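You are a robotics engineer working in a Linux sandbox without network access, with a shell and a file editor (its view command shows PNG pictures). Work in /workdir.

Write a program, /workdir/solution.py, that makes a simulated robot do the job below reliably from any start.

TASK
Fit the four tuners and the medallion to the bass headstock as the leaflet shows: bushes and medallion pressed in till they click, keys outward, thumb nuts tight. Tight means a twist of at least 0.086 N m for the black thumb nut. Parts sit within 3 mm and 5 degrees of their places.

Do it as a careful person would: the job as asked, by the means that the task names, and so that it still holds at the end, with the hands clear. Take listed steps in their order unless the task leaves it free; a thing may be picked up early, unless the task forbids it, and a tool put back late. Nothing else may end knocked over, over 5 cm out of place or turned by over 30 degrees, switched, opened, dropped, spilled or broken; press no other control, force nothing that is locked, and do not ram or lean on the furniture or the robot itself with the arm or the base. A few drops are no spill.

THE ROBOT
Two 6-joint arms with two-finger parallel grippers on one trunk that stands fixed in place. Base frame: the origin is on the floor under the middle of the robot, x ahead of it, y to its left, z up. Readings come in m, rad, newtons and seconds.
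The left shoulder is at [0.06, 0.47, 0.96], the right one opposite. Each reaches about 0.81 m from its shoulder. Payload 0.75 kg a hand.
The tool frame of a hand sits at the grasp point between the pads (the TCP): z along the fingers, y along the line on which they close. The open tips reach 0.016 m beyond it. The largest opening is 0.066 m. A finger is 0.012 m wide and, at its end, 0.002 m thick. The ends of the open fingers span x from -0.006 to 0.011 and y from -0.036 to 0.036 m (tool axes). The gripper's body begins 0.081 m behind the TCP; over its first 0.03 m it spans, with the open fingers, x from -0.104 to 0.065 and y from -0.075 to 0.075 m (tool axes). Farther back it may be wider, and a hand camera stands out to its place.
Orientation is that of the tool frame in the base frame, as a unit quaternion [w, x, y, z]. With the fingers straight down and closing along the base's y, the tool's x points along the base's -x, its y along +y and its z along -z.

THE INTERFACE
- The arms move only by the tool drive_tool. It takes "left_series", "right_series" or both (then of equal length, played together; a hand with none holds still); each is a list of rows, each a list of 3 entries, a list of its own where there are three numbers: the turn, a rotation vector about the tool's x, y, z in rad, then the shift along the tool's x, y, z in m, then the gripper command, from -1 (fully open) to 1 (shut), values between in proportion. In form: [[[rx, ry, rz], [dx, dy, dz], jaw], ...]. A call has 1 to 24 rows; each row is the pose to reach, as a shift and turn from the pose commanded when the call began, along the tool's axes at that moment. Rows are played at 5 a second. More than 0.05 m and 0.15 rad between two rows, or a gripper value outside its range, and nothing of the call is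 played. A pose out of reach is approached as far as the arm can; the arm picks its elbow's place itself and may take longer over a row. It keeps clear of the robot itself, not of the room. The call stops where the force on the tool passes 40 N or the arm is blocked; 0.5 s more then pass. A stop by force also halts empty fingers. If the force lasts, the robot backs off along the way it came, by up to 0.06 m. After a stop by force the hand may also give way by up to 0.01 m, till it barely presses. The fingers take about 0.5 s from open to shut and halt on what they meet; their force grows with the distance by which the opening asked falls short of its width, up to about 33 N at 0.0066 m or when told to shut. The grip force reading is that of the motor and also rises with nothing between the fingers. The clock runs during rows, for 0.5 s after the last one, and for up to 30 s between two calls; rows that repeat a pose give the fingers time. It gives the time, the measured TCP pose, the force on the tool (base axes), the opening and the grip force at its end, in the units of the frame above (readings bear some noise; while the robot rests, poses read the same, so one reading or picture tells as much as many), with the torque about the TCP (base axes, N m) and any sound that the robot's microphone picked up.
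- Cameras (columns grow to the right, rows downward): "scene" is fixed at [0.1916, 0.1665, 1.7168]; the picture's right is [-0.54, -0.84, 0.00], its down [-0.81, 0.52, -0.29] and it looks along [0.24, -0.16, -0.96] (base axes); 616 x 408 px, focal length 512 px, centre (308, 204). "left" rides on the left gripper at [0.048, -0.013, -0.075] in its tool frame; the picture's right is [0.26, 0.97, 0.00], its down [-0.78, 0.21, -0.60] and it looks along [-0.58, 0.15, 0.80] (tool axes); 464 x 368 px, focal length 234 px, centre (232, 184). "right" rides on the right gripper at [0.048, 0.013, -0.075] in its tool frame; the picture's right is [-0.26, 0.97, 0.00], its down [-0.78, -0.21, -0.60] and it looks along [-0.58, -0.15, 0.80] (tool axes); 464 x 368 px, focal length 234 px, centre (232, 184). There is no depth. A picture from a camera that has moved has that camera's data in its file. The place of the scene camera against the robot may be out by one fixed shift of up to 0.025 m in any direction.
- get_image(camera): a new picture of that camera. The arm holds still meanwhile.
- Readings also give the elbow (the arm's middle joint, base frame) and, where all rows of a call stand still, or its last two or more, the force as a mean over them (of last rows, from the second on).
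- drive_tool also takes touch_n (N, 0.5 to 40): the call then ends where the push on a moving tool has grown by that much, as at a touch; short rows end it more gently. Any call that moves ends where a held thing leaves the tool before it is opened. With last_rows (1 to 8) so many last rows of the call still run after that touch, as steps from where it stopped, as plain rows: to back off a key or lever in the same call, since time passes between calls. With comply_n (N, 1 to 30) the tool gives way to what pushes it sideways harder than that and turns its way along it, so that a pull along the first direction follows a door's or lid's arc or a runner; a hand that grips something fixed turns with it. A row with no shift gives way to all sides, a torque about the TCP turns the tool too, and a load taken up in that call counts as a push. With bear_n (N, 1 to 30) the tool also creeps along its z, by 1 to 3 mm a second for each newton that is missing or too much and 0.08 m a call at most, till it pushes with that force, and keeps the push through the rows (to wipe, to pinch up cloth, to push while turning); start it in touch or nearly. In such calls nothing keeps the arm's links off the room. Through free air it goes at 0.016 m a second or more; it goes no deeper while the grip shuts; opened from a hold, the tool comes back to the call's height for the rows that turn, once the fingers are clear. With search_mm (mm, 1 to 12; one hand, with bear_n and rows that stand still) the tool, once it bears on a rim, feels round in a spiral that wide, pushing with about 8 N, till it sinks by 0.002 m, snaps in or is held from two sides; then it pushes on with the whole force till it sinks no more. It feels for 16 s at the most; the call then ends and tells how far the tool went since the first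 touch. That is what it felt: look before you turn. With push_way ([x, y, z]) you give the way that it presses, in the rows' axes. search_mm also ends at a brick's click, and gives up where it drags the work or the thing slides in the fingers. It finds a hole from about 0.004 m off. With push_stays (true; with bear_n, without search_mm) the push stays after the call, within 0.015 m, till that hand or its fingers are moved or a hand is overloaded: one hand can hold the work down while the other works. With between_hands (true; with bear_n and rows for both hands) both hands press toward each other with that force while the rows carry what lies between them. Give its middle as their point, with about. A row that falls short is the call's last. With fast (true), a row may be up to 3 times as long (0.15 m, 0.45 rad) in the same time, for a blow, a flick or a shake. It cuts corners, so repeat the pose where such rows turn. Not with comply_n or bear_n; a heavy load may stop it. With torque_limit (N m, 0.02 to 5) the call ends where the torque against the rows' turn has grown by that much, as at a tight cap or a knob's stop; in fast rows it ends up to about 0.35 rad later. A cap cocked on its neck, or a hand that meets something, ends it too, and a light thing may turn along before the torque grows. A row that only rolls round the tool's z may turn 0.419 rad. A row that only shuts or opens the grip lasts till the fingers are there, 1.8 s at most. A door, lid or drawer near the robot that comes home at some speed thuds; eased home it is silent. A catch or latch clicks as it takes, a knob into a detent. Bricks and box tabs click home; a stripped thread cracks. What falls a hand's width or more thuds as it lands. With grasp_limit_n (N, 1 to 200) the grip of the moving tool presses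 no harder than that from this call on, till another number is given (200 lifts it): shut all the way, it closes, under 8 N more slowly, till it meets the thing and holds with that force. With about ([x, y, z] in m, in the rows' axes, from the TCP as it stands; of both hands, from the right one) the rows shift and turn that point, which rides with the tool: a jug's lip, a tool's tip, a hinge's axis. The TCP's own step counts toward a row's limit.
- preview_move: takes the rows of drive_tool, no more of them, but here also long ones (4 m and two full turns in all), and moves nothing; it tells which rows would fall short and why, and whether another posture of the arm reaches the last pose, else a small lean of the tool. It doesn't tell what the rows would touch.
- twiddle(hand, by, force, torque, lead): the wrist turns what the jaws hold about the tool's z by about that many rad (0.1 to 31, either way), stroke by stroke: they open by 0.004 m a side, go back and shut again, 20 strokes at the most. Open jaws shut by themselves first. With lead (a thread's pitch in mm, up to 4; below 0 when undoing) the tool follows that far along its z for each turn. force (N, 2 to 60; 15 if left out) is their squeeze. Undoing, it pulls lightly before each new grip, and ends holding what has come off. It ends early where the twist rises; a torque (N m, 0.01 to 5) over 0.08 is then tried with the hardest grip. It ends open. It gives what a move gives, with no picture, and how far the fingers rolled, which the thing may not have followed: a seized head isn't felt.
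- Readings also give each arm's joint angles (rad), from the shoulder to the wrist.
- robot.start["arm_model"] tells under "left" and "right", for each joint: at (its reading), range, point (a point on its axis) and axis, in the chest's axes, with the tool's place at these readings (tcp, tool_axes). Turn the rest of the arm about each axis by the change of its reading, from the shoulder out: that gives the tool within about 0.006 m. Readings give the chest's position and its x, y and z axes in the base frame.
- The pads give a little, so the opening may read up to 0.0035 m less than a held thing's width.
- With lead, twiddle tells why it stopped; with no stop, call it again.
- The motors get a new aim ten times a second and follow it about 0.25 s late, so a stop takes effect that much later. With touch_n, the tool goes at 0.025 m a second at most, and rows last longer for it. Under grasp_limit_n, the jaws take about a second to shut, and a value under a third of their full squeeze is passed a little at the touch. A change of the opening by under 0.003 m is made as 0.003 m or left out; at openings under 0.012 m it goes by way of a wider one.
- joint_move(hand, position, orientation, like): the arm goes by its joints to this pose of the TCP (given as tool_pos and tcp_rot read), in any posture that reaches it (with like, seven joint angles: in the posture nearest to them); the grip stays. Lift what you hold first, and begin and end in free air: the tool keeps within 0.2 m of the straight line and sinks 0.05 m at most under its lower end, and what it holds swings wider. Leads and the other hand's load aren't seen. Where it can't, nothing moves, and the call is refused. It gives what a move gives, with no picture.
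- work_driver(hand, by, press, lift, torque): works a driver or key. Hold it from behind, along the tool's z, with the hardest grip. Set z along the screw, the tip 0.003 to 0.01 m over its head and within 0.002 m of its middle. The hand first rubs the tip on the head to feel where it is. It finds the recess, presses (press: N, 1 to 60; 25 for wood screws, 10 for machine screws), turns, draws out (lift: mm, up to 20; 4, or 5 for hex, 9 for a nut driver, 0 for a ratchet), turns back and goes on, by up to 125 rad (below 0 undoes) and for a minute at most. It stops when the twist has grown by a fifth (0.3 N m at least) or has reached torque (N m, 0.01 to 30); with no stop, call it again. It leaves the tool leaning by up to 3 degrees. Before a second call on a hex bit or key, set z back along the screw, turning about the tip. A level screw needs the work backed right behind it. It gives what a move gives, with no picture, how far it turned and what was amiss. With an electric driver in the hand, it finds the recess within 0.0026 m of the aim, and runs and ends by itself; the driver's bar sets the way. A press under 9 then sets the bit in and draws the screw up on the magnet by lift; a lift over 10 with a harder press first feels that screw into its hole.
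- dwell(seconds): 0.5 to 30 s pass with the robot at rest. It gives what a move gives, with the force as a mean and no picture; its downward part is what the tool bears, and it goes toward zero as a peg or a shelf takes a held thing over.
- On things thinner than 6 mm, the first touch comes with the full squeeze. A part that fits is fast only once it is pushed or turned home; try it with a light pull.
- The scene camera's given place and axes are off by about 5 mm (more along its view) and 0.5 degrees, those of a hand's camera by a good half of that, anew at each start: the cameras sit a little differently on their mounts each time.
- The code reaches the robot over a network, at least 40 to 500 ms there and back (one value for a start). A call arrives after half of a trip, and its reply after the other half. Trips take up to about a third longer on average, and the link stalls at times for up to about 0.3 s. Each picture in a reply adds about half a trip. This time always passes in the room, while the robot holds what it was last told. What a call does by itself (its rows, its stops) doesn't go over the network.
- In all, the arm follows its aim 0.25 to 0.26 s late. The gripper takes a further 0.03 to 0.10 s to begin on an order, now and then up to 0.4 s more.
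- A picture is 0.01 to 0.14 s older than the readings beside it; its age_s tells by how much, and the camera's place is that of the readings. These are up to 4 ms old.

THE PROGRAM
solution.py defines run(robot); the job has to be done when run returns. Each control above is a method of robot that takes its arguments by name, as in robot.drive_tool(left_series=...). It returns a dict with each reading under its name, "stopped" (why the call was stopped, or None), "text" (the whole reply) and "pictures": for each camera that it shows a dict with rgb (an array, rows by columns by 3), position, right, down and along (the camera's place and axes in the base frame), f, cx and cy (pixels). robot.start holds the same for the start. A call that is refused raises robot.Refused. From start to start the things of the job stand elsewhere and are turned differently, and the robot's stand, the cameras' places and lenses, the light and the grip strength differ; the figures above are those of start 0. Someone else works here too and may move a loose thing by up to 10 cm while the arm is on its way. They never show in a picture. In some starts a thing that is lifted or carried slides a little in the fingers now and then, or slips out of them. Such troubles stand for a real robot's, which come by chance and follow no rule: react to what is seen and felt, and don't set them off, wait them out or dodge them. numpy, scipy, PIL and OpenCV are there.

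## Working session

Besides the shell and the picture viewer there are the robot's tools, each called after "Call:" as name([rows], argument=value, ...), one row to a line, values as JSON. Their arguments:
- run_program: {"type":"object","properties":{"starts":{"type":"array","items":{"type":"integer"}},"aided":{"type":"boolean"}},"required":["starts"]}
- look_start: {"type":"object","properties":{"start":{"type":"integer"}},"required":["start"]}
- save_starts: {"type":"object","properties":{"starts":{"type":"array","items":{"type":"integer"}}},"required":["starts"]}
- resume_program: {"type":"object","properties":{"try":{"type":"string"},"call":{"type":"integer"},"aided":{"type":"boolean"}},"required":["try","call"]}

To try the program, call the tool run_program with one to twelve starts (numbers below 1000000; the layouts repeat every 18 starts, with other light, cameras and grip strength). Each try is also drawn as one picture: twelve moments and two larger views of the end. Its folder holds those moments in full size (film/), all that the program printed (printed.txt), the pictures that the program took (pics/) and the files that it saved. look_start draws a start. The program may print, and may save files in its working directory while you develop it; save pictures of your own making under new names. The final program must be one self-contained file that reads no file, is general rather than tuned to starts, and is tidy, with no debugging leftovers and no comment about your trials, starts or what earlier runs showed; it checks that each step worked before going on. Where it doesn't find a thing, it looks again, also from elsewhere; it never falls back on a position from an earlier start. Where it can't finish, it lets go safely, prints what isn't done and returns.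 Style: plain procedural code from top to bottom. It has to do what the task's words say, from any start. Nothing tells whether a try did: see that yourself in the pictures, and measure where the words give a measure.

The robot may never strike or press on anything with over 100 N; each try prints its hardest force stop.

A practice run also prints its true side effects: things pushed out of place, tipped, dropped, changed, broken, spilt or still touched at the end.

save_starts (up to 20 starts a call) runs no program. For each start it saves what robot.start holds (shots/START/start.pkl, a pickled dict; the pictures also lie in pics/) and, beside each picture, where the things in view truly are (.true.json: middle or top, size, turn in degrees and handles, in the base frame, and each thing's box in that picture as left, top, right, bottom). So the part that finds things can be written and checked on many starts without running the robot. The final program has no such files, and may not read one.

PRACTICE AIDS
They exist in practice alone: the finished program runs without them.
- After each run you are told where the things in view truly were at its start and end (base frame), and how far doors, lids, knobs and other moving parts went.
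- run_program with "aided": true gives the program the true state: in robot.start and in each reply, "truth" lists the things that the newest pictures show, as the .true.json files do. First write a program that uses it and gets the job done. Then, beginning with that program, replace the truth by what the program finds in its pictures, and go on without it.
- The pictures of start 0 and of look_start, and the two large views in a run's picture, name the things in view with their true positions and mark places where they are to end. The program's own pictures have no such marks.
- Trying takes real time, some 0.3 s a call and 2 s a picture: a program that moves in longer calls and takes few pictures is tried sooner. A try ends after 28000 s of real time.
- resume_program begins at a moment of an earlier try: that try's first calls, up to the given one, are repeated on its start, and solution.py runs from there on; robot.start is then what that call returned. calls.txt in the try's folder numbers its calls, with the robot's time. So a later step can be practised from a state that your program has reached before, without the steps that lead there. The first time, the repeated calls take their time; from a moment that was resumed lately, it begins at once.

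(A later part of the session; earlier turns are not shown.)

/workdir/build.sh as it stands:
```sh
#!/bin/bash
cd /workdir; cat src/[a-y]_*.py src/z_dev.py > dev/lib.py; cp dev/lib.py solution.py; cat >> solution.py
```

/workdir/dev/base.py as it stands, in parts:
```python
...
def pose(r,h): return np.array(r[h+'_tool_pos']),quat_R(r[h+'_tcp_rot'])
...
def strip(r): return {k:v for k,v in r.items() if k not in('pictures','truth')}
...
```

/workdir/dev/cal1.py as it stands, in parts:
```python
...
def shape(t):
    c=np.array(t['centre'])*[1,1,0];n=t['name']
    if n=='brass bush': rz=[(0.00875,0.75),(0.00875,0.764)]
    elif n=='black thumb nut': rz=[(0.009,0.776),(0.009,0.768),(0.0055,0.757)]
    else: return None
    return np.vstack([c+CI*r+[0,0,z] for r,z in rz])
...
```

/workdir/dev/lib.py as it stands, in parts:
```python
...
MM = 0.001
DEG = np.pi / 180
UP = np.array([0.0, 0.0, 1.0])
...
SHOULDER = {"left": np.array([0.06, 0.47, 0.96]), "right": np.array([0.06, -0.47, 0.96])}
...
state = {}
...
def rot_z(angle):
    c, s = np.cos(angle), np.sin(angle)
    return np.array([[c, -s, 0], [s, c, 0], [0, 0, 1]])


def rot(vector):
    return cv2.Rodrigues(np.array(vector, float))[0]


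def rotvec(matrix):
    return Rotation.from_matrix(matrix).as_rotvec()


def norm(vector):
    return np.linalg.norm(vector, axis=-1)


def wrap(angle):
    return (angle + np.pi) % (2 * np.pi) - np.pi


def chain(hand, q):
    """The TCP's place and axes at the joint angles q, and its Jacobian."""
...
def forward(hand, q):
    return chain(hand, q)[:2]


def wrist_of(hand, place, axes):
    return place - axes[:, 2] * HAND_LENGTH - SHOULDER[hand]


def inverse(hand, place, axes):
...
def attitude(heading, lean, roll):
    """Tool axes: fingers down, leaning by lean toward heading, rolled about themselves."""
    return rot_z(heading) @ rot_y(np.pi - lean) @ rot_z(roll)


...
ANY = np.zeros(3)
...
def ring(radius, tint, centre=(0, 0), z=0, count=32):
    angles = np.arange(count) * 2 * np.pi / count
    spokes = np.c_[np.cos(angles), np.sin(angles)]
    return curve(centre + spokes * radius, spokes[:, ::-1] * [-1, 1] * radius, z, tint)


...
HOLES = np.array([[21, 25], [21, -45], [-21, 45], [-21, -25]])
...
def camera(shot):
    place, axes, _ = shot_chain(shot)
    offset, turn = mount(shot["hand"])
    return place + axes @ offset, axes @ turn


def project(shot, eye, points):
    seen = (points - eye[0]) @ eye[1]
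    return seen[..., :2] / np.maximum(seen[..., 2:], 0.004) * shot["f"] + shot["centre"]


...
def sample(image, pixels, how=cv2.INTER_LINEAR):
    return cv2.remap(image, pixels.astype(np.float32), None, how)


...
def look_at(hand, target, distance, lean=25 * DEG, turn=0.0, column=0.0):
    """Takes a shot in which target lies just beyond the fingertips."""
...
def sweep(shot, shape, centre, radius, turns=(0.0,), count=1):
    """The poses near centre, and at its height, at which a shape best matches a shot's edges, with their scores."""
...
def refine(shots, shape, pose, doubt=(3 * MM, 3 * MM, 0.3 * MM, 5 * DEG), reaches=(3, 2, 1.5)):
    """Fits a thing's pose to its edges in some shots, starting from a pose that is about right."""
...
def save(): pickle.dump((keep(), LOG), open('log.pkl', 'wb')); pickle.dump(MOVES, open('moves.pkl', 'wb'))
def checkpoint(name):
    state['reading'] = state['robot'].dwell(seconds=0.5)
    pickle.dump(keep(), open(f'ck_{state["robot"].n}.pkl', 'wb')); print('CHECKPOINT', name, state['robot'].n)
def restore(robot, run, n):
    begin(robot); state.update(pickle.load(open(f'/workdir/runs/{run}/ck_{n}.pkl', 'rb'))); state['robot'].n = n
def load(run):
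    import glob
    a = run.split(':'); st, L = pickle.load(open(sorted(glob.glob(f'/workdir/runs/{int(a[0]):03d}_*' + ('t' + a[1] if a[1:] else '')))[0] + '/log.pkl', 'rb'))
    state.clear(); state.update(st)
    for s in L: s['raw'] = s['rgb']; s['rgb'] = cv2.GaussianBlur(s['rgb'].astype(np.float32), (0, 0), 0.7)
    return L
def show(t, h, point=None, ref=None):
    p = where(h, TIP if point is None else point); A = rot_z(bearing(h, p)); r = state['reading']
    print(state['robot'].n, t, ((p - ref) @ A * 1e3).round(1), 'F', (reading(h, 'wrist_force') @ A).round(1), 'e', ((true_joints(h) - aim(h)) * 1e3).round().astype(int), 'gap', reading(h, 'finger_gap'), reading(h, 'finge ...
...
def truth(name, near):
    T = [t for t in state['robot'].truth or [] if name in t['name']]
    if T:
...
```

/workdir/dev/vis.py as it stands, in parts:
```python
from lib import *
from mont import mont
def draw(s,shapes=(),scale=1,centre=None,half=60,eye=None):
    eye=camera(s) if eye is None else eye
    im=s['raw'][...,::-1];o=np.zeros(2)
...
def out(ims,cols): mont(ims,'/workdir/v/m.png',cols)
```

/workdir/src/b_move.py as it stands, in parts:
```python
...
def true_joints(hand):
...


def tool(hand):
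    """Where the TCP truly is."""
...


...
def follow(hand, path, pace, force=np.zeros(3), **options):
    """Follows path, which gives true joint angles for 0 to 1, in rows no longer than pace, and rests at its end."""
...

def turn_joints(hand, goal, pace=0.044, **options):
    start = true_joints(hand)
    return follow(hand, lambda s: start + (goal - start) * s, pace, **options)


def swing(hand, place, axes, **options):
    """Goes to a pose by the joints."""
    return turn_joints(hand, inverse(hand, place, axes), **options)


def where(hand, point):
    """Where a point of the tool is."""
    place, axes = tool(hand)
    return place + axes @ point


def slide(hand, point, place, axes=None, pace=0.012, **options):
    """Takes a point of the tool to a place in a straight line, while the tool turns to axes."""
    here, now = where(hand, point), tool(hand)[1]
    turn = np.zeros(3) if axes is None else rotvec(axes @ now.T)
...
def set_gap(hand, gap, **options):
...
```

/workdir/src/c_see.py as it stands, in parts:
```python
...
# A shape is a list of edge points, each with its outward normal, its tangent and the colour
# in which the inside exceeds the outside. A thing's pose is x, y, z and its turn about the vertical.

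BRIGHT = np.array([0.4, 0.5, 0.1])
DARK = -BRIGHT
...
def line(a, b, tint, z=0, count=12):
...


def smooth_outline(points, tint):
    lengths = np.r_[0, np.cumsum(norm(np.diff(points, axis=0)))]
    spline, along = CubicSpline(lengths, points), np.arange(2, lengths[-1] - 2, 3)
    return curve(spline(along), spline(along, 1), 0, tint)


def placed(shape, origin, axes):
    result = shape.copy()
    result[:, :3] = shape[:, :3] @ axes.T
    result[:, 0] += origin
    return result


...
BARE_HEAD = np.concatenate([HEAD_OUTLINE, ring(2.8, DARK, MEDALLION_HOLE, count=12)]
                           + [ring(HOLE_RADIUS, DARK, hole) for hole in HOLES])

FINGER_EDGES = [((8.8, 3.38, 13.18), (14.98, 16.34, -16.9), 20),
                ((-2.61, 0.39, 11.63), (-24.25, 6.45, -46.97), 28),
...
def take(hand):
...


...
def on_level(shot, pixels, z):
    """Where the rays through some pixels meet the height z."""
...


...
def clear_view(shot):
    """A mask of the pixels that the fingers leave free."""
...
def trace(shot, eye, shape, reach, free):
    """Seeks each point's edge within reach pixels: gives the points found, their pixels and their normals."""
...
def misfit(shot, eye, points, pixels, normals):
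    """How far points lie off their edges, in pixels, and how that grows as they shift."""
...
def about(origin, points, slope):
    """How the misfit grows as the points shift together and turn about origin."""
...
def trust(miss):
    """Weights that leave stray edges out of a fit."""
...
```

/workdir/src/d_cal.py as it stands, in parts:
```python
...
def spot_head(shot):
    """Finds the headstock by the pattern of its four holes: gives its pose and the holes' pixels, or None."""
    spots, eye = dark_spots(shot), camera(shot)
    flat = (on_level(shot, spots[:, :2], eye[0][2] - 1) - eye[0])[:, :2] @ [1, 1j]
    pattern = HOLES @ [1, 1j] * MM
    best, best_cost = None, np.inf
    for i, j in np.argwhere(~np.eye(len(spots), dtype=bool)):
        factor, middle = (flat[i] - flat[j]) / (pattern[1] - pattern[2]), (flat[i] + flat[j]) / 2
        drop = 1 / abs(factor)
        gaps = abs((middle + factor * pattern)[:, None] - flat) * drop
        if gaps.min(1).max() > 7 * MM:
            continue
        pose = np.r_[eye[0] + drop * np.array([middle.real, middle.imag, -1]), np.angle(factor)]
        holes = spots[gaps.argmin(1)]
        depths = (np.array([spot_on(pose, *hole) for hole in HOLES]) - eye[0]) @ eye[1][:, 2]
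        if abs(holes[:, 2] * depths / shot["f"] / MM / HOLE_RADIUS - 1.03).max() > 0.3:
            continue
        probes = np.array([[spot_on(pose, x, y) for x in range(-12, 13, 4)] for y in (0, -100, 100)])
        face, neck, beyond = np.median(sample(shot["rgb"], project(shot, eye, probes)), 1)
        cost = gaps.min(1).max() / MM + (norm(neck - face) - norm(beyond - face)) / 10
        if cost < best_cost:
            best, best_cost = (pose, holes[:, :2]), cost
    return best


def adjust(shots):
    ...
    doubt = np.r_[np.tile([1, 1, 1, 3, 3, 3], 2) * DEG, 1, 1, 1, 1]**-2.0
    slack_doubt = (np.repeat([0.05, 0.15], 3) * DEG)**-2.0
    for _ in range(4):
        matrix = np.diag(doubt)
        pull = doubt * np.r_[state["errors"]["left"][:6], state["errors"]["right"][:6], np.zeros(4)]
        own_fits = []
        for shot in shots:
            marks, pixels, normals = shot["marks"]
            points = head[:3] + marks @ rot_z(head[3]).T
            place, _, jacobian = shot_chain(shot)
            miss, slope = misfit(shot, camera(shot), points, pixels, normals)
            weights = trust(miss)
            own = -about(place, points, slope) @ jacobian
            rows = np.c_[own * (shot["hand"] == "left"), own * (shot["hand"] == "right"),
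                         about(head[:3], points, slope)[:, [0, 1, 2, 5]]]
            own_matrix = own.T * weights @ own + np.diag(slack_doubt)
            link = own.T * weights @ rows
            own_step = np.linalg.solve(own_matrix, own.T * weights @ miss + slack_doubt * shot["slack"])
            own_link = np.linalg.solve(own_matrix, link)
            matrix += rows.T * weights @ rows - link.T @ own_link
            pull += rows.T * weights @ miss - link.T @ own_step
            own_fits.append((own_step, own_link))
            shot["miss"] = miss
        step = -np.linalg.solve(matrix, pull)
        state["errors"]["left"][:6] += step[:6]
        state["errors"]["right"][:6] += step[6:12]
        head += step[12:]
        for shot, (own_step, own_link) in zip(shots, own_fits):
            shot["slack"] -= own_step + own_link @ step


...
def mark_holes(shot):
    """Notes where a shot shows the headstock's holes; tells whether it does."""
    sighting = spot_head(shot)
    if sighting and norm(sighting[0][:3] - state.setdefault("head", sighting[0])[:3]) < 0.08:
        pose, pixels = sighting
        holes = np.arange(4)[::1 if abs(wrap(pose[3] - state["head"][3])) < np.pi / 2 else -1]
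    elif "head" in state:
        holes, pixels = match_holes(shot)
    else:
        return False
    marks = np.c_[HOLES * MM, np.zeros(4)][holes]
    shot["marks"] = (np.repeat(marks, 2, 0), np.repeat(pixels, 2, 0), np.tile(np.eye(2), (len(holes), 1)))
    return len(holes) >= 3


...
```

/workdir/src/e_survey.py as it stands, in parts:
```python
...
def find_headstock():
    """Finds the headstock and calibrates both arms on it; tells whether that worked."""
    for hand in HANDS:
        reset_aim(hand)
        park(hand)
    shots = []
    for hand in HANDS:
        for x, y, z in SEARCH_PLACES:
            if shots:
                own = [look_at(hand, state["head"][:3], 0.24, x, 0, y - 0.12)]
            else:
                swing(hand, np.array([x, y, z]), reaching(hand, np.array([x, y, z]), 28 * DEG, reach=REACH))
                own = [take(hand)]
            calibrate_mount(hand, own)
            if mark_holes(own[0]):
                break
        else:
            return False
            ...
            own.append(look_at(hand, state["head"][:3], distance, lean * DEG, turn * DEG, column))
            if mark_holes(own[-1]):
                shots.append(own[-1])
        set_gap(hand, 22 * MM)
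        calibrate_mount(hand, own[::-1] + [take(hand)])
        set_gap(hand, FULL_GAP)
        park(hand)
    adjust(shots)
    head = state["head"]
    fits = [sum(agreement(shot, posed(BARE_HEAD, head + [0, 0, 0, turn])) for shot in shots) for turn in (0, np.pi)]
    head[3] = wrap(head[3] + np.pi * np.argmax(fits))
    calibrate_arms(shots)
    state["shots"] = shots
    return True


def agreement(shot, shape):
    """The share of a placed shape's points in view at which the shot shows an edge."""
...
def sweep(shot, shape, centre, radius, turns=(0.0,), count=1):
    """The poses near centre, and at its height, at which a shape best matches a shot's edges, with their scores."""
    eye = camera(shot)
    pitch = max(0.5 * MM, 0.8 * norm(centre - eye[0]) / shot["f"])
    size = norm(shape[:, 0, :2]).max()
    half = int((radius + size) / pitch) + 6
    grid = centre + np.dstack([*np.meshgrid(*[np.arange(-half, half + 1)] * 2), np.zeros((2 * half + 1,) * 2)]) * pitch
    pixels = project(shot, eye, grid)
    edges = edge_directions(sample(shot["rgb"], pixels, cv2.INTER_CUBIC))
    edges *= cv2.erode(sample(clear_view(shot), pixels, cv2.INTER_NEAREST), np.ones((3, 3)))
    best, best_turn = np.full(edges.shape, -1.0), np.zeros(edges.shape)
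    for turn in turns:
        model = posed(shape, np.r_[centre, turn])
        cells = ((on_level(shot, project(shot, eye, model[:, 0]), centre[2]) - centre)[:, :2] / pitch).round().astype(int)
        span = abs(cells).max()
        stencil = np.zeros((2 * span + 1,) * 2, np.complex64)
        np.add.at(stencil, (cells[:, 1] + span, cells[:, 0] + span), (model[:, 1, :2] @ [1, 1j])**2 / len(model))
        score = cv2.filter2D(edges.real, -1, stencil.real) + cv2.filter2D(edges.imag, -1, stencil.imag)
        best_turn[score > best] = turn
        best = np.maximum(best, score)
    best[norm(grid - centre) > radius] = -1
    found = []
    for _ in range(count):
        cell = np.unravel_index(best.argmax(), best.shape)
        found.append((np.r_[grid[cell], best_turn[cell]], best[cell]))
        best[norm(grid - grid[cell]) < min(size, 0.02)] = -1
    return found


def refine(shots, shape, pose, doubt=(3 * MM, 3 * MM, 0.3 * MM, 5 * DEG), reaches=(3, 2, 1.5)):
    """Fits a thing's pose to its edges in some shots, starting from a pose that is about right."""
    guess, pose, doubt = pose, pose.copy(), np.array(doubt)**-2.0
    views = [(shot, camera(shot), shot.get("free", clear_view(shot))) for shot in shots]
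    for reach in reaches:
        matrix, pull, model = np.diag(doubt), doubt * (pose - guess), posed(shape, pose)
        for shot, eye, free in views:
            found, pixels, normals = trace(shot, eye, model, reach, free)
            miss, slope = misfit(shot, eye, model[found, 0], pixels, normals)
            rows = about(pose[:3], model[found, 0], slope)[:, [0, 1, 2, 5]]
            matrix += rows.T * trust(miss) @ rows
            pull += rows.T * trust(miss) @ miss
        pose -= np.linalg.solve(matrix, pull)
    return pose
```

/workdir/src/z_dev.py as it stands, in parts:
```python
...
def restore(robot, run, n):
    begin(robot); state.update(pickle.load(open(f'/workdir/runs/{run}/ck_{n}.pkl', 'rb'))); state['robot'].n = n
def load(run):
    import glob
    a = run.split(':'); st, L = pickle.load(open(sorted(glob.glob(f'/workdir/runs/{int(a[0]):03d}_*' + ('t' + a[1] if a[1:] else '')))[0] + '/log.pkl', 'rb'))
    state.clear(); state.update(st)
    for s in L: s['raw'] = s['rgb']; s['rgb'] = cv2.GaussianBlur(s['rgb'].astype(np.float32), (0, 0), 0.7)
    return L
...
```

View /workdir/v/m.png

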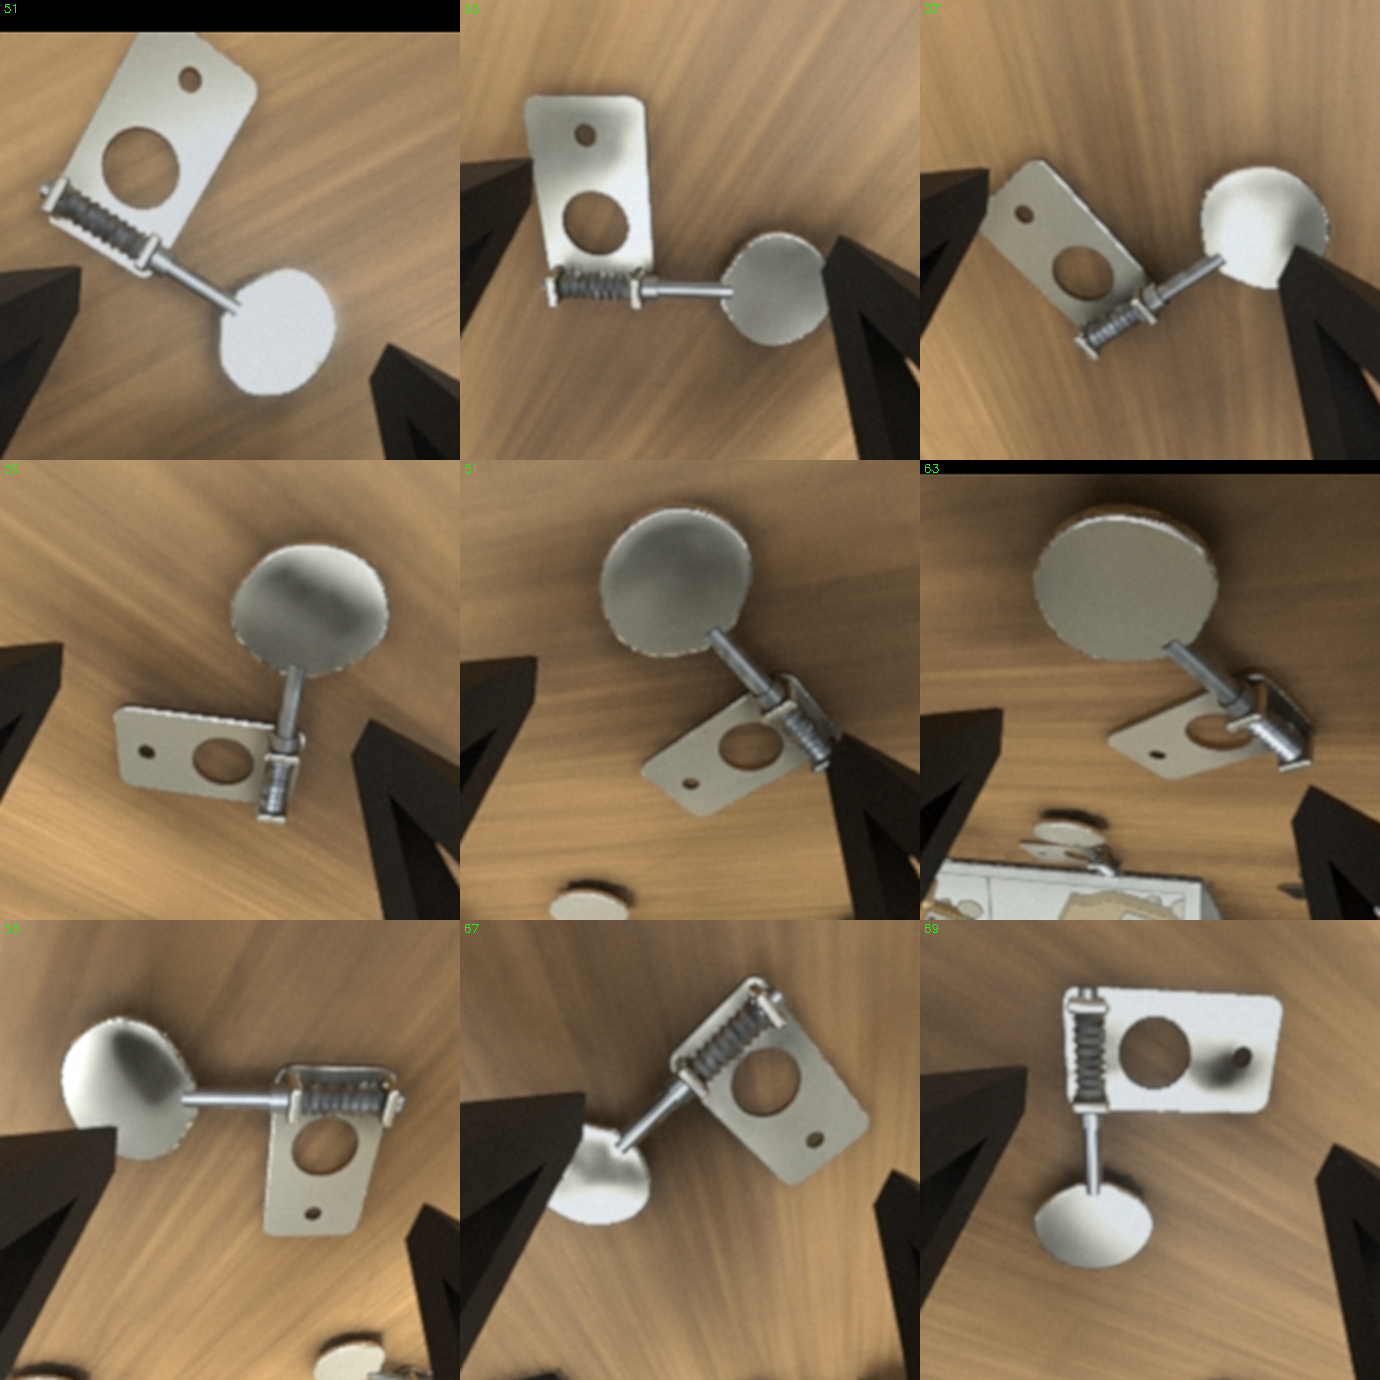

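```bash
cd /workdir/dev; cat > p1.py <<'E'
from vis import *
L=load('23:2')
sh=np.r_[ring(9.25,ANY),ring(2.85,ANY,(0,23.7),count=12)]
p=sweep(L[0],sh,np.array([0.48,0.285,0.745]),0.03,np.arange(0,360,5)*DEG)[0];print(p)
p=refine(L[:1],sh,p[0]);p=refine(L,sh,p,(3*MM,3*MM,3*MM,.1),(5,4,3,2));print(p*[1e3,1e3,1e3,1/DEG])
ims=[]
for i,z in((0,0),(1,0),(9,0),(0,6.5),(6,6.5),(9,6.5)):
    s=L[i];q=refine([s],sh,p);print(((q-p)*1e3).round(1))
    X,Y=np.meshgrid(np.arange(-22,70,.2),np.arange(40,-40,-.2));G=np.dstack([X,Y,X*0+z])*MM@rot_z(q[3]).T+q[:3]
    im=sample(s['raw'],project(s,camera(s),G),cv2.INTER_CUBIC)[...,::-1].copy()
    for x in range(-20,70,5):
        for y in range(-35,40,5): cv2.circle(im,((x+22)*5,(40-y)*5),1 if x%10==0 and y%10==0 else 0,(0,0,255) if x*y==0 else (0,255,0),-1)
    ims.append(im)
out(ims,3)
E
python3 p1.py
```

```text
(array([0.48, 0.29, 0.74, 3.67]), np.float64(0.9615404009819031))
[480.52 290.7  744.71 210.8 ]
[ 0.  -0.2 -0.2 -2. ]
[ 0.  -0.1 -0.3  2.5]
[-0.5 -0.3 -0.6 -7.4]
[ 0.  -0.2 -0.2 -2. ]
[-0.3  0.8 -0.3 16.7]
[-0.5 -0.3 -0.6 -7.4]
```

View /workdir/v/m.png

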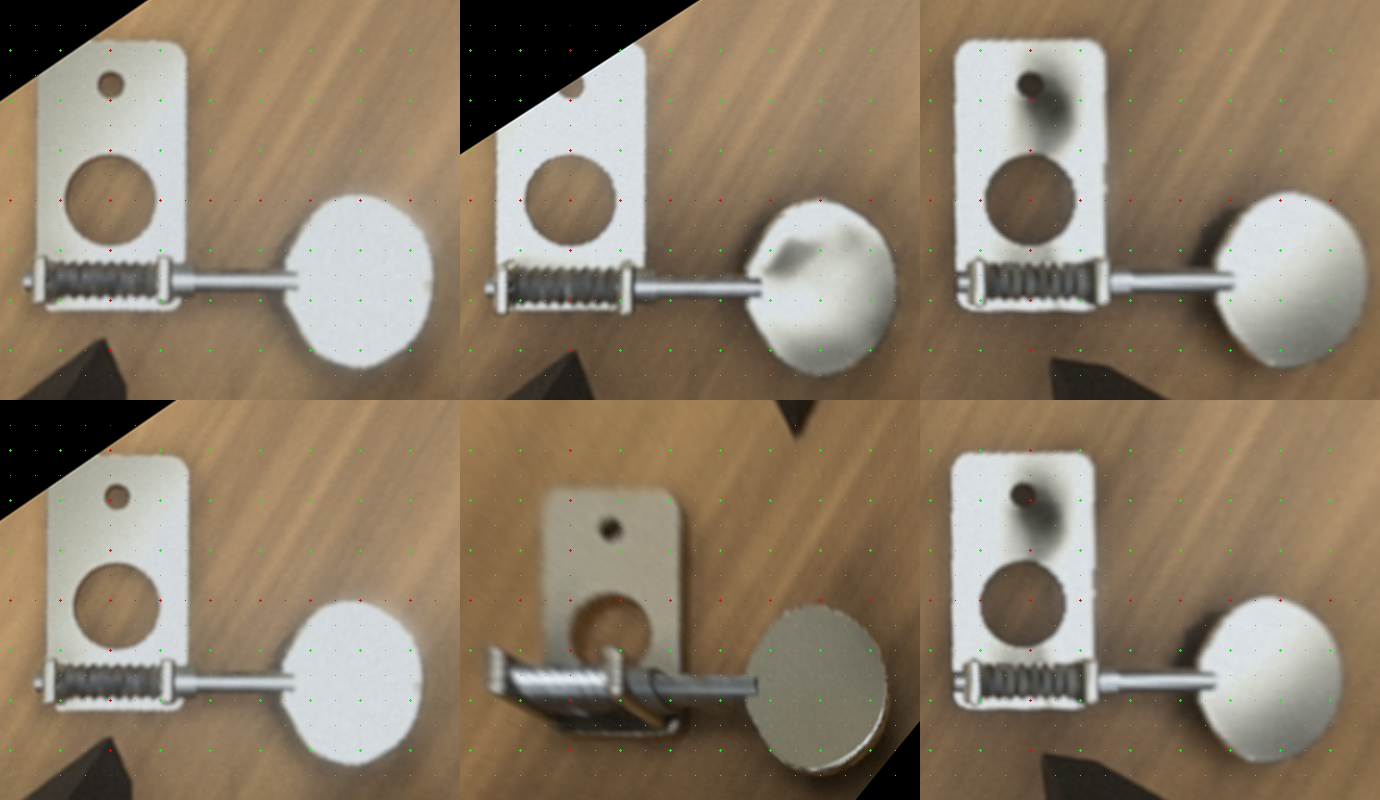

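```bash
cd /workdir; python3 - <<'E'
import re
def sub(f,pairs):
    s=open(f).read()
    for a,b in pairs:
        assert a in s,(f,a)
        s=s.replace(a,b)
    open(f,'w').write(s)
s=open('src/c_see.py').read()
i=s.index("def placed(");j=s.index("HOLES =")
s=s[:i]+'''def pose_at(place, axes=np.eye(3)):
    return np.block([[axes, np.reshape(place, (3, 1))], [np.zeros(3), 1]])


def posed(shape, pose):
    result = shape.copy()
    result[:, :3] = shape[:, :3] @ pose[:3, :3].T
    result[:, 0] += pose[:3, 3]
    return result


def spot_on(pose, x=0, y=0, z=0):
    """The place of a thing's point, given in mm along its own axes."""
    return pose[:3] @ [x * MM, y * MM, z * MM, 1]


def turn_of(pose):
    return np.arctan2(pose[1, 0], pose[0, 0])


def tilt_of(pose):
    return np.arccos(np.clip(pose[2, 2], -1, 1))


def moved(pose, step):
    """A pose shifted by the first three numbers and turned about its origin by the last three."""
    return pose_at(spot_on(pose) + step[:3], rot(step[3:]) @ pose[:3, :3])


'''+s[j:]
s=s.replace("A thing's pose is x, y, z and its turn about the vertical.","A thing's pose is a 4 x 4 matrix.")
s=s.replace("def smooth_outline(points, tint):","def smooth_outline(points, tint, z=0):").replace("spline(along, 1), 0, tint)","spline(along, 1), z, tint)")
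s=s.replace("FINGER_EDGES =",'''STUD_OFFSET = 23.1
WORM = (0, -16.5, 6.5)
KEY_EDGE = np.array([(35.0, 4), (38, 9.6), (42.5, 14.6), (49, 16.5), (56, 13.6), (60.8, 7.3)])
PLATE = np.concatenate([
    line((15, -10), (15, 28), ANY, count=16), line((11, 32), (-11, 32), ANY), line((-15, 28), (-15, -10), ANY, count=16),
    ring(9.1, ANY), ring(2.65, ANY, (0, STUD_OFFSET), count=12),
    line((19, -18.3), (33, -18.3), ANY, 6.5, 5), line((33, -14.7), (19, -14.7), ANY, 6.5, 5),
    smooth_outline(np.r_[KEY_EDGE * [1, -1], [(62.3, 0)], KEY_EDGE[::-1]] + WORM[:2], ANY, 7.5)])

FINGER_EDGES =''')
open('src/c_see.py','w').write(s)
sub('src/d_cal.py',[("pose = np.r_[eye[0] + drop * np.array([middle.real, middle.imag, -1]), np.angle(factor)]","pose = pose_at(eye[0] + drop * np.array([middle.real, middle.imag, -1]), rot_z(np.angle(factor)))"),
('''    head = state["head"]
    doubt''','    doubt'),
("points = head[:3] + marks @ rot_z(head[3]).T",'points = spot_on(state["head"]) + marks @ state["head"][:3, :3].T'),
("about(head[:3], points",'about(spot_on(state["head"]), points'),
("head += step[12:]",'state["head"] = moved(state["head"], np.r_[step[12:15], 0, 0, step[15]])'),
('norm(sighting[0][:3] - state.setdefault("head", sighting[0])[:3])','norm(spot_on(sighting[0]) - spot_on(state.setdefault("head", sighting[0])))'),
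('pose[3] - state["head"][3]','turn_of(pose) - turn_of(state["head"])')])
s=open('src/e_survey.py').read()
s=s[:s.index("def refine")]+'''RESTING = np.r_[3 * MM, 3 * MM, 0.3 * MM, 0.05 * DEG, 0.05 * DEG, 5 * DEG]


def refine(shots, shape, pose, doubt=RESTING, reaches=(3, 2, 1.5)):
    """Fits a thing's pose to its edges in some shots, starting from a pose that is about right."""
    change, doubt = np.zeros(6), np.array(doubt)**-2.0
    views = [(shot, camera(shot), shot.get("free", clear_view(shot))) for shot in shots]
    for reach in reaches:
        matrix, pull, model = np.diag(doubt), doubt * change, posed(shape, moved(pose, change))
        for shot, eye, free in views:
            found, pixels, normals = trace(shot, eye, model, reach, free)
            miss, slope = misfit(shot, eye, model[found, 0], pixels, normals)
            rows = about(spot_on(pose) + change[:3], model[found, 0], slope)
            matrix += rows.T * trust(miss) @ rows
            pull += rows.T * trust(miss) @ miss
        change -= np.linalg.solve(matrix, pull)
    return moved(pose, change)
'''
open('src/e_survey.py','w').write(s)
sub('src/e_survey.py',[('state["head"][:3]','spot_on(state["head"])'),
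('''    head = state["head"]
    fits = [sum(agreement(shot, posed(BARE_HEAD, head + [0, 0, 0, turn])) for shot in shots) for turn in (0, np.pi)]
    head[3] = wrap(head[3] + np.pi * np.argmax(fits))
''','''    state["head"] = max(state["head"], state["head"] @ pose_at(np.zeros(3), rot_z(np.pi)),
                        key=lambda pose: sum(agreement(shot, posed(BARE_HEAD, pose)) for shot in shots))
'''),
("np.r_[centre, turn]","pose_at(centre, rot_z(turn))"),("np.r_[grid[cell], best_turn[cell]]","pose_at(grid[cell], rot_z(best_turn[cell]))")])
sub('src/z_dev.py',[("state['robot'].n = n\n","state['robot'].n = n; fix()\ndef fix():\n    H = state.get('head')\n    if H is not None and H.ndim == 1: state['head'] = pose_at(H[:3], rot_z(H[3]))\ndef P6(p, ref=np.eye(4)):\n    p = np.linalg.inv(ref) @ p; return np.r_[spot_on(p) / MM, rotvec(p[:3, :3]) / DEG].round(1)\n"),("state.update(st)\n","state.update(st); fix()\n")])
E
./build.sh </dev/null; cd dev; cat > p1.py <<'E'
from vis import *
L=load('23:2')
p=pose_at(np.array([480.52,290.7,744.71])*MM,rot_z(210.8*DEG));D=np.r_[3*MM,3*MM,3*MM,1e-3,1e-3,.1]
R=[];ims=[]
groups=np.repeat(range(8),[16,12,16,32,12,5,5,len(PLATE)-98])
for s in L:
    q=refine([s],PLATE,p,D,(5,4,3,2));eye=camera(s);m=posed(PLATE,q)
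    f,px,nr=trace(s,eye,m,2.5,clear_view(s));miss,sl=misfit(s,eye,m[f,0],px,nr)
    r=np.full(len(m),np.nan);r[f]=-miss/np.sum(sl*m[f,1],1)/MM;R.append(r)
    print(s['n'],P6(q,p),np.array([np.nanmedian(r[groups==g]) for g in range(8)]),round(agreement(s,m),2))
R=np.array(R)[[0,1,2,3,8,9]]
for g in(3,4,7):print(np.nanmedian(R,0)[groups==g].round(1))
E
python3 p1.py 2>&1 | grep -v Warn
```

```text
  print(s['n'],P6(q,p),np.array([np.nanmedian(r[groups==g]) for g in range(8)]),round(agreement(s,m),2))
51 [ 0.   0.5 -1.1  0.  -0.  -0.4] [ 0.06 -0.02 -0.15  0.13  0.02 -0.76 -0.83  0.1 ] 0.89
53 [-0.1  0.2 -1.7 -0.   0.   0.2] [ 0.04   nan -0.01  0.21  0.12 -0.87 -1.03  0.12] 0.88
55 [-0.2 -0.1 -0.7 -0.   0.   0.2] [ 0.03  0.09  0.01  0.01  0.02 -1.14 -0.59  0.05] 0.8
57 [ 0.2  0.   0.  -0.   0.   1. ] [ 0.41 -0.3   0.01  0.12 -0.12 -0.71 -1.18  0.15] 0.86
59 [ 0.6  0.1  0.8 -0.   0.   0.8] [ 0.36 -0.15  0.05  0.05 -0.34 -0.42  0.25  0.07] 0.88
61 [ 0.4 -0.2  1.2 -0.   0.   0. ] [ 0.05 -0.18 -0.18 -0.   -0.18 -0.53  0.5   0.14] 0.88
63 [ 0.7 -1.5  0.2  0.   0.   0.5] [-0.07 -0.12 -0.04 -0.04 -0.45 -0.03  0.2   0.  ] 0.72
65 [ 0.4 -0.2  0.3  0.   0.  -0.7] [ 0.2   0.14  0.1   0.04 -0.16 -1.02 -0.79  0.12] 0.78
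67 [-0.3  0.7 -0.5  0.   0.  -0.7] [ 0.11  0.05  0.07  0.15 -0.07 -0.71 -0.79 -0.13] 0.87
69 [ 0.8  0.4 -1.8  0.   0.  -0.4] [ 0.15  0.12  0.03  0.13  0.02 -0.65 -0.78 -0.04] 0.83
[ 0.   0.   0.2  0.1 -0.  -0.   0.1  0.1  0.   0.1  0.1  0.2  0.1  0.1  0.1  0.2  0.2  0.2  0.2  0.2  0.2  0.2  0.2  0.3  0.2  0.1  0.2  0.2  0.1  0.1  0.1  0.2]
[ 0.1  0.  -0.1 -0.   0.1  0.1  0.1 -0.  -0.  -0.1  0.   0. ]
[ 0.3  0.3  0.2  0.2 -0.1 -0.2 -0.5 -0.5 -0.6 -0.4 -0.  -0.3 -0.1  0.  -0.   0.1  0.3  0.3  0.1 -0.1 -0.1 -0.1  0.1  0.3  0.5  0.5  0.7  0.7]
```

```bash
cd /workdir; sed -i '/line((19, -18.3)/d; s/ring(9.1, ANY)/ring(9.2, ANY)/' src/c_see.py; ./build.sh </dev/null; cd dev; cat > p2.py <<'E'
from vis import *
import time
for r in('0','1','2','4','8','10'):
    L=load('10:'+r);H=state['head'];off=spot_on(H)-[0.533,0.063,0.7832]
    for s in [s for s in L if s['tag']=='over'][:2]:
        z=H[2,3]-0.0414;c=on_level(s,s['centre'][None],z)[0];t=time.time()
        F=sweep(s,PLATE,c,0.26,np.arange(0,360,3)*DEG,6);o=[]
        for p,sc in F:
            p=refine([s],PLATE,p,RESTING*[1,1,10,1,1,1]);m=spot_on(p,23,-0.5)-off
            d=min([norm((m-t['centre'])[:2]) for t in s['truth'] if 'plate' in t['name']]+[1])
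            o.append('%.2f %.2f d%d'%(sc,agreement(s,posed(PLATE,p)),d*1e3))
        print(r,s['n'],'%.1fs'%(time.time()-t),' | '.join(o))
E
python3 p2.py
```

```text
0 41 7.7s 0.82 0.96 d5 | 0.70 0.89 d3 | 0.62 0.91 d4 | 0.45 0.88 d5 | 0.37 0.54 d258 | 0.37 0.50 d50
0 43 7.9s 0.82 0.97 d4 | 0.52 0.47 d78 | 0.36 0.34 d96 | 0.35 0.44 d52 | 0.32 0.28 d59 | 0.32 0.33 d9
1 43 7.6s 0.90 0.92 d6 | 0.89 1.00 d5 | 0.68 0.79 d1 | 0.67 0.92 d4 | 0.36 0.67 d243 | 0.35 0.33 d41
1 45 8.2s 0.86 0.98 d4 | 0.45 0.34 d89 | 0.37 0.42 d45 | 0.35 0.28 d95 | 0.32 0.28 d10 | 0.29 0.34 d119
2 41 7.2s 0.61 0.90 d2 | 0.61 0.90 d3 | 0.53 0.89 d2 | 0.45 0.70 d6 | 0.37 0.60 d264 | 0.32 0.53 d287
2 43 7.8s 0.83 0.97 d3 | 0.46 0.38 d94 | 0.37 0.49 d53 | 0.30 0.33 d5 | 0.28 0.28 d124 | 0.27 0.17 d73
4 41 7.5s 0.90 0.91 d7 | 0.83 0.89 d4 | 0.66 0.87 d3 | 0.64 0.93 d5 | 0.38 0.58 d256 | 0.37 0.47 d52
4 43 7.6s 0.75 0.94 d5 | 0.40 0.22 d102 | 0.34 0.45 d109 | 0.32 0.47 d115 | 0.31 0.43 d54 | 0.31 0.26 d9
8 43 7.6s 0.87 0.86 d0 | 0.85 0.97 d0 | 0.67 0.92 d2 | 0.53 0.78 d1 | 0.36 0.61 d233 | 0.33 0.30 d8
8 45 8.2s 0.80 0.94 d0 | 0.48 0.42 d87 | 0.42 0.32 d83 | 0.33 0.44 d52 | 0.32 0.28 d7 | 0.31 0.49 d148
10 41 7.4s 0.93 0.95 d1 | 0.77 0.98 d3 | 0.76 0.94 d3 | 0.71 0.75 d5 | 0.38 0.62 d235 | 0.34 0.40 d50
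10 43 7.7s 0.84 1.00 d2 | 0.49 0.47 d87 | 0.40 0.41 d84 | 0.35 0.42 d53 | 0.34 0.34 d5 | 0.30 0.41 d142
```

```bash
cd /workdir/dev; cat > p3.py <<'E'
from vis import *
L=load('19:2');H=state['head'];ims=[]
S=[s for s in L if s['n'] in (22,44,64,84,104,117,130,169)]+L[8:9]+L[17:18]
for s in S[:8]:
    best=None
    for k,(x,y) in enumerate(HOLES):
        c=spot_on(H,x,y+np.sign(x)*23.1,12);u=project(s,camera(s),c)
        if 25<u[0]<440 and 25<u[1]<340 and clear_view(s)[int(u[1]),int(u[0])]:
            d=norm(c-camera(s)[0])
            if best is None or d<best[0]: best=(d,c,x,y+np.sign(x)*23.1)
    if best:
        H2=refine([s],BARE_HEAD,H,RESTING*[1,1,3,1,1,.1])
        ims.append(draw(s,[posed(ring(2.5,ANY,best[2:],z,16),H2) for z in(0,20)],6,best[1],27))
out(ims,4)
E
python3 p3.py
```

```text
(no output)
```

View /workdir/v/m.png

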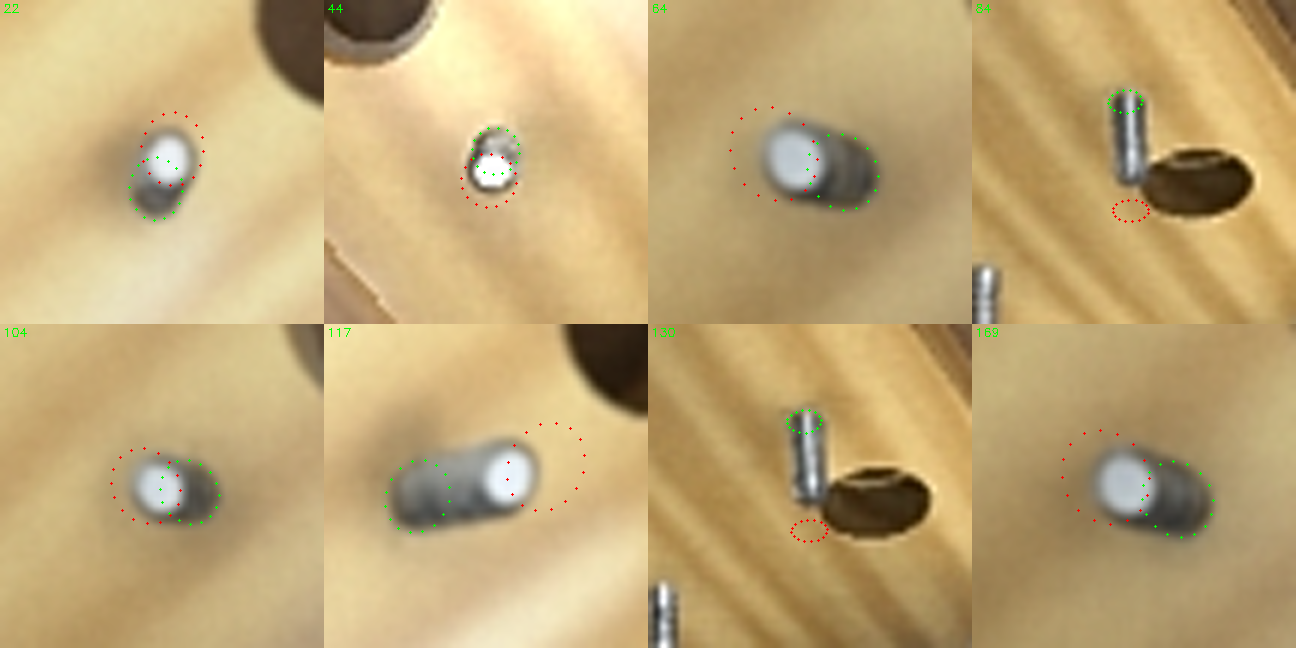

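```bash
cd /workdir; cat > dev/ed.py <<'E'
def sub(f,*pairs):
    f='/workdir/src/'+f;s=open(f).read()
    for a,b in zip(pairs[::2],pairs[1::2]):
        assert a in s,(f,a)
        s=s.replace(a,b)
    open(f,'w').write(s)
def setdef(f,name,text):
    import re
    f='/workdir/src/'+f;s=open(f).read()
    m=re.search(r'^def '+name+r'\(.*?(?=^\S|\Z)',s,re.S|re.M);assert m,name
    body=m.group(0);tail=body[len(body.rstrip()):]
    s=s[:m.start()]+(text.strip('\n')+tail if text else '')+s[m.end():]
    open(f,'w').write(s)
E
cd dev; python3 - <<'E'
from ed import *
setdef('b_move.py','swing','''
def swing(hand, place, axes, **options):
    """Goes to a pose by the joints, without dipping on the way."""
    start, goal = true_joints(hand), inverse(hand, place, axes)
    height = forward(hand, start)[0][2]

    def path(s):
        q = start + (goal - start) * s
        here, _, jacobian = chain(hand, q)
        q[1] += max(height + (place[2] - height) * s - here[2], 0) / jacobian[2, 1]
        return q

    return follow(hand, path, 0.044, **options)
''')
setdef('b_move.py','turn_joints','')
setdef('b_move.py','nudge','''
def nudge(hand, point, shift, turn=0.0, **options):
    """Shifts a point of the tool a little by the shoulder and the wrist alone, which step the finest."""
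    q = true_joints(hand)
    _, axes, jacobian = chain(hand, q)
    moves = jacobian[:3] + np.cross(jacobian[3:].T, axes @ point).T
    change, used = np.zeros(6), [1, 3, 4, 5]
    change[used] = np.linalg.solve(np.vstack([moves, jacobian[5]])[:, used], np.r_[shift, turn])
    return follow(hand, lambda s: q + change * s, 0.004, **options)


def settle(hand, point, place, within, height, tries=8):
    """Nudges a point of the tool till it is within a distance of a place and a height of its level."""
    for _ in range(tries):
        miss = place - where(hand, point)
        if norm(miss[:2]) < within and abs(miss[2]) < height:
            break
        nudge(hand, point, miss * [1, 1, 1.15])
''')
sub('c_see.py','STUD_OFFSET = 23.1','STUD_OFFSET = 23.05\nSTUD_HEIGHT = 14')
E
cat > ../src/f_skill.py <<'E'


# ---------------------------------------------------------------- handling

TIP = np.array([3.5, 0, 15.8]) * MM
HEEL = np.array([-0.5, 0, 15.8]) * MM
CRUISE = 32
TOPS = {"bush": -19, "nut": -7, "post": 9, "medallion": -21.5, "plate": -41.4}
SHAPES = {"bush": np.r_[ring(7.0, DARK), ring(8.3, BRIGHT)],
          "nut": np.r_[ring(2.65, DARK, count=20), ring(8.2, BRIGHT)],
          "post": np.r_[ring(5.05, DARK, count=20), ring(10.9, BRIGHT, count=37)],
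          "medallion": np.r_[ring(7.8, DARK), ring(9.4, BRIGHT)],
          "plate": PLATE}
FIXED = np.r_[MM, MM, 0.5 * MM, 0.01 * DEG, 0.01 * DEG, 0.2 * DEG]
AFLOAT = np.r_[3 * MM, 3 * MM, 2 * MM, 0.05 * DEG, 0.05 * DEG, 5 * DEG]
HELD = np.r_[2 * MM, 2 * MM, 1 * MM, 2 * DEG, 2 * DEG, 3 * DEG]


def level(height):
    """The z of a height in mm over the headstock's face."""
    return state["head"][2, 3] + height * MM


def tool_pose(hand):
    return pose_at(*tool(hand))


def travel(hand, point, place, axes, **options):
    """Takes a point of the tool to a place, up and over all that stands about."""
    here, top = where(hand, point), level(CRUISE)
    if norm((place - here)[:2]) > 0.02 or abs(inverse(hand, place - axes @ point, axes) - true_joints(hand)).max() > 0.7:
        if here[2] < top - 4 * MM:
            slide(hand, point, np.r_[here[:2], top], pace=0.02)
        swing(hand, np.r_[place[:2], max(place[2], top)] - axes @ point, axes, **options)
    slide(hand, point, place, axes, 0.016, **options)


def sight(shot, shape, pose, radius, turns=(0.0,), doubt=RESTING, least=0.6):
    """Finds a thing in a shot, near a pose; gives its pose or None."""
    finds = [refine([shot], shape, find, doubt)
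             for find, _ in sweep(shot, shape, spot_on(pose), radius, turn_of(pose) + np.array(turns), 2)]
    scores = [agreement(shot, posed(shape, find)) for find in finds]
    return finds[np.argmax(scores)] if max(scores) > least else None


def feel_down(hand, point, place, depth, turn=lambda: 0.0, tries=36):
    """Pecks lightly round a place with a point of the tool till it sinks below it by depth."""
    offset, lowest, misses = np.zeros(3), -np.inf, 0
    for _ in range(tries):
        miss = place - where(hand, point)
        if miss[2] > depth:
            return True
        if miss[2] < lowest + 0.5 * MM and miss[2] > -1.5 * MM:
            misses += 1
            offset = rot_z(2.4 * misses)[:, 0] * 0.25 * MM * np.sqrt(max(misses - 3, 0))
        lowest = max(lowest, miss[2])
        nudge(hand, point, np.r_[(miss + offset)[:2], -2.5 * MM], turn())
        show('peck', hand, point, place)
    return False
E
cat > ../src/h_plate.py <<'E'


# ---------------------------------------------------------------- the plates

ALL_TURNS = np.arange(0, 360, 3) * DEG


def seat_of(index, head):
    """Where a plate belongs."""
    x, y = HOLES[index]
    return head @ pose_at(np.array([x, y, 1.8]) * MM, rot_z(np.pi * (x < 0)))


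def plate_grip(along, heading, lean, side=0.0):
    """The tool's pose on a plate, with the fingertips either side of the worm or its shaft."""
    tip_over = rot([side, 0, 0])
    axes = tip_over @ attitude(heading, lean, np.pi)
    return pose_at((WORM + tip_over @ [along - 2 * np.cos(heading), 0, -4.5]) * MM - axes @ HEEL, axes)


def strain(hand, pose):
    """How near a pose of the tool comes to the arm's limits: over 0 it is too near."""
    q = inverse(hand, spot_on(pose), pose[:3, :3])
    stretch = norm(wrist_of(hand, spot_on(pose), pose[:3, :3]))
    return max((stretch - 0.58) * 6, abs(q[5]) - 2.8, abs(q[3]) - 2.2, 0.3 - q[4], q[4] - 1.95)


def survey_plates():
    """The poses of the loose plates."""
    finds = []
    for x, y in ((0, 150), (30, 240), (-90, 200), (-80, 80)):
        shot = look_at("left", spot_on(state["head"], x, y, TOPS["plate"]), 0.25)
        centre = on_level(shot, shot["centre"][None], level(TOPS["plate"]))[0]
        for pose, score in sweep(shot, PLATE, centre, 0.2, ALL_TURNS, 5):
            pose = refine([shot], PLATE, pose, AFLOAT)
            if agreement(shot, posed(PLATE, pose)) > 0.68:
                finds.append((score, pose))
    plates = []
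    for _, pose in sorted(finds, key=lambda find: -find[0]):
        if all(norm(spot_on(pose) - spot_on(other)) > 0.025 for other in plates):
            plates.append(pose)
    return plates


def grasp_plate(hand, pose, grip):
    """Takes hold of a plate and raises it a little; gives its pose in the tool frame, or None."""
    for _ in range(3):
        goal = pose @ grip
        travel(hand, HEEL, spot_on(goal, *HEEL / MM) + UP * 0.022, goal[:3, :3], gap=0.02)
        before, pose = pose, sight(take(hand), PLATE, pose, 0.015, np.arange(-9, 10, 3) * DEG, AFLOAT, 0.5)
        if pose is None:
            return None
        print('plate', P6(pose, before))
        if norm(spot_on(pose) - spot_on(before)) < 6 * MM:
            break
    goal = pose @ grip
    slide(hand, HEEL, spot_on(goal, *HEEL / MM) + UP * MM, goal[:3, :3], 0.008)
    settle(hand, HEEL, spot_on(goal, *HEEL / MM), 1 * MM, 0.6 * MM)
    show('at', hand, HEEL, spot_on(goal, *HEEL / MM))
    set_gap(hand, 0)
    held = np.linalg.inv(tool_pose(hand)) @ pose
    slide(hand, HEEL, where(hand, HEEL) + UP * 0.007)
    show('held', hand, HEEL, spot_on(goal, *HEEL / MM))
    return check_hold(hand, take(hand), PLATE, held)


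def check_hold(hand, shot, shape, held):
    """Measures how a thing sits in the fingers; gives None if it is not there."""
    pose = refine([shot], shape, tool_pose(hand) @ held, HELD, (8, 5, 3, 2, 1.5))
    print('hold', P6(pose, tool_pose(hand) @ held), round(agreement(shot, posed(shape, pose)), 2), 'tilt', round(tilt_of(pose) / DEG, 1)); truth('plate', spot_on(pose))
    return np.linalg.inv(tool_pose(hand)) @ pose


def restage(hand, pose, final_grip, spots):
    """Lays a plate down at one of some free spots, turned so that it can be taken with final_grip."""
    plans = []
    for heading in (0, np.pi):
        for lean in np.arange(0, 31, 10) * DEG:
            grip = plate_grip(26, heading, lean)
            for spot in spots:
                for turn in np.arange(0, 360, 10) * DEG:
                    stage = pose_at(spot - rot_z(turn) @ [0.02, 0, 0], rot_z(turn))
                    worst = max(strain(hand, pose @ grip), strain(hand, stage @ grip), strain(hand, stage @ final_grip))
                    rolls = [inverse(hand, spot_on(goal), goal[:3, :3])[5] for goal in (pose @ grip, stage @ grip)]
                    plans.append((max(worst, -0.1) * 20 + abs(rolls[0] - rolls[1]) * 0.3 + lean * 3, grip, stage))
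    cost, grip, stage = min(plans, key=lambda plan: plan[0])
    print('restage', cost, turn_of(stage) / DEG)
    held = grasp_plate(hand, pose, grip)
    if held is None:
        return None
    if norm(spot_on(np.linalg.inv(state["head"]) @ pose)[:2]) < 0.13:
        slide(hand, HEEL, where(hand, HEEL) + pose[:3, 0] * 0.025)
    goal = stage @ np.linalg.inv(held)
    travel(hand, spot_on(held), spot_on(stage) + UP * 3 * MM, goal[:3, :3])
    settle(hand, spot_on(held), spot_on(stage), 3 * MM, 1 * MM, 3)
    set_gap(hand, 0.02)
    slide(hand, HEEL, where(hand, HEEL) + UP * 0.025)
    return stage


def final_plate_grip(hand, index):
    seat = seat_of(index, state["head"])
    sense = np.sign(HOLES[index, 0])
    grips = [plate_grip(0, np.pi * (sense < 0), lean * DEG, -sense * max(lean - 30, 0) * DEG) for lean in range(18, 42)]
    return next((grip for grip in grips if strain(hand, seat @ grip) < -0.05), grips[-1])


def lay_plate(hand, index, held):
    seat = seat_of(index, state["head"])
    for height in (5, 2):
        eye = spot_on(held, 0, STUD_OFFSET, -1.8)
        stud = spot_on(seat, 0, STUD_OFFSET, STUD_HEIGHT - 1.8)
        travel(hand, eye, stud + UP * height * MM, (seat @ np.linalg.inv(held))[:3, :3])
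        shot = take(hand)
        held = check_hold(hand, shot, PLATE, held)
        head = refine([shot], BARE_HEAD, state["head"], FIXED)
        print('head', P6(head, state["head"]))
        seat = seat_of(index, head)
    eye = spot_on(held, 0, STUD_OFFSET, -1.8)
    stud = spot_on(seat, 0, STUD_OFFSET, STUD_HEIGHT - 1.8)
    feel_down(hand, eye, stud, 3 * MM)
    held = check_hold(hand, take(hand), PLATE, held)
    hole = spot_on(held, 0, 0, -1.8)
    feel_down(hand, hole, spot_on(seat, 0, 0, 2), 3 * MM, lambda: wrap(turn_of(seat) - turn_of(tool_pose(hand) @ held)), 16)
    held = check_hold(hand, take(hand), PLATE, held)
    set_gap(hand, 0.015)
    slide(hand, HEEL, where(hand, HEEL) + UP * 0.04)
    pose = refine([look_at(hand, spot_on(seat, 15), 0.14)], PLATE, seat, HELD)
    print('LAID', P6(pose, seat)); truth('plate', spot_on(seat, 23))
E
cat > x.py <<'E'
def run(robot):
    restore(robot,'019_start2',255);H=state['head'];h='left'
    try:
        set_gap(h,0.066)
        P=sorted(survey_plates(),key=lambda p:norm(spot_on(p)-SHOULDER[h]));print([P6(p) for p in P]);spots=[]
        for k,p in enumerate(P):
            spots.append(spot_on(p,20));g=final_plate_grip(h,k);print('PLATE',k,g[:3,2],strain(h,p@g))
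            if strain(h,p@g)>0 or norm((spot_on(p)-spot_on(H))[:2])<0.115: p=restage(h,p,g,spots)
            held=grasp_plate(h,p,g);state['held']=held;checkpoint('held')
            lay_plate(h,k,held)
        checkpoint('plates')
    finally: save()
E
../build.sh < x.py
```

```text
(no output)
```

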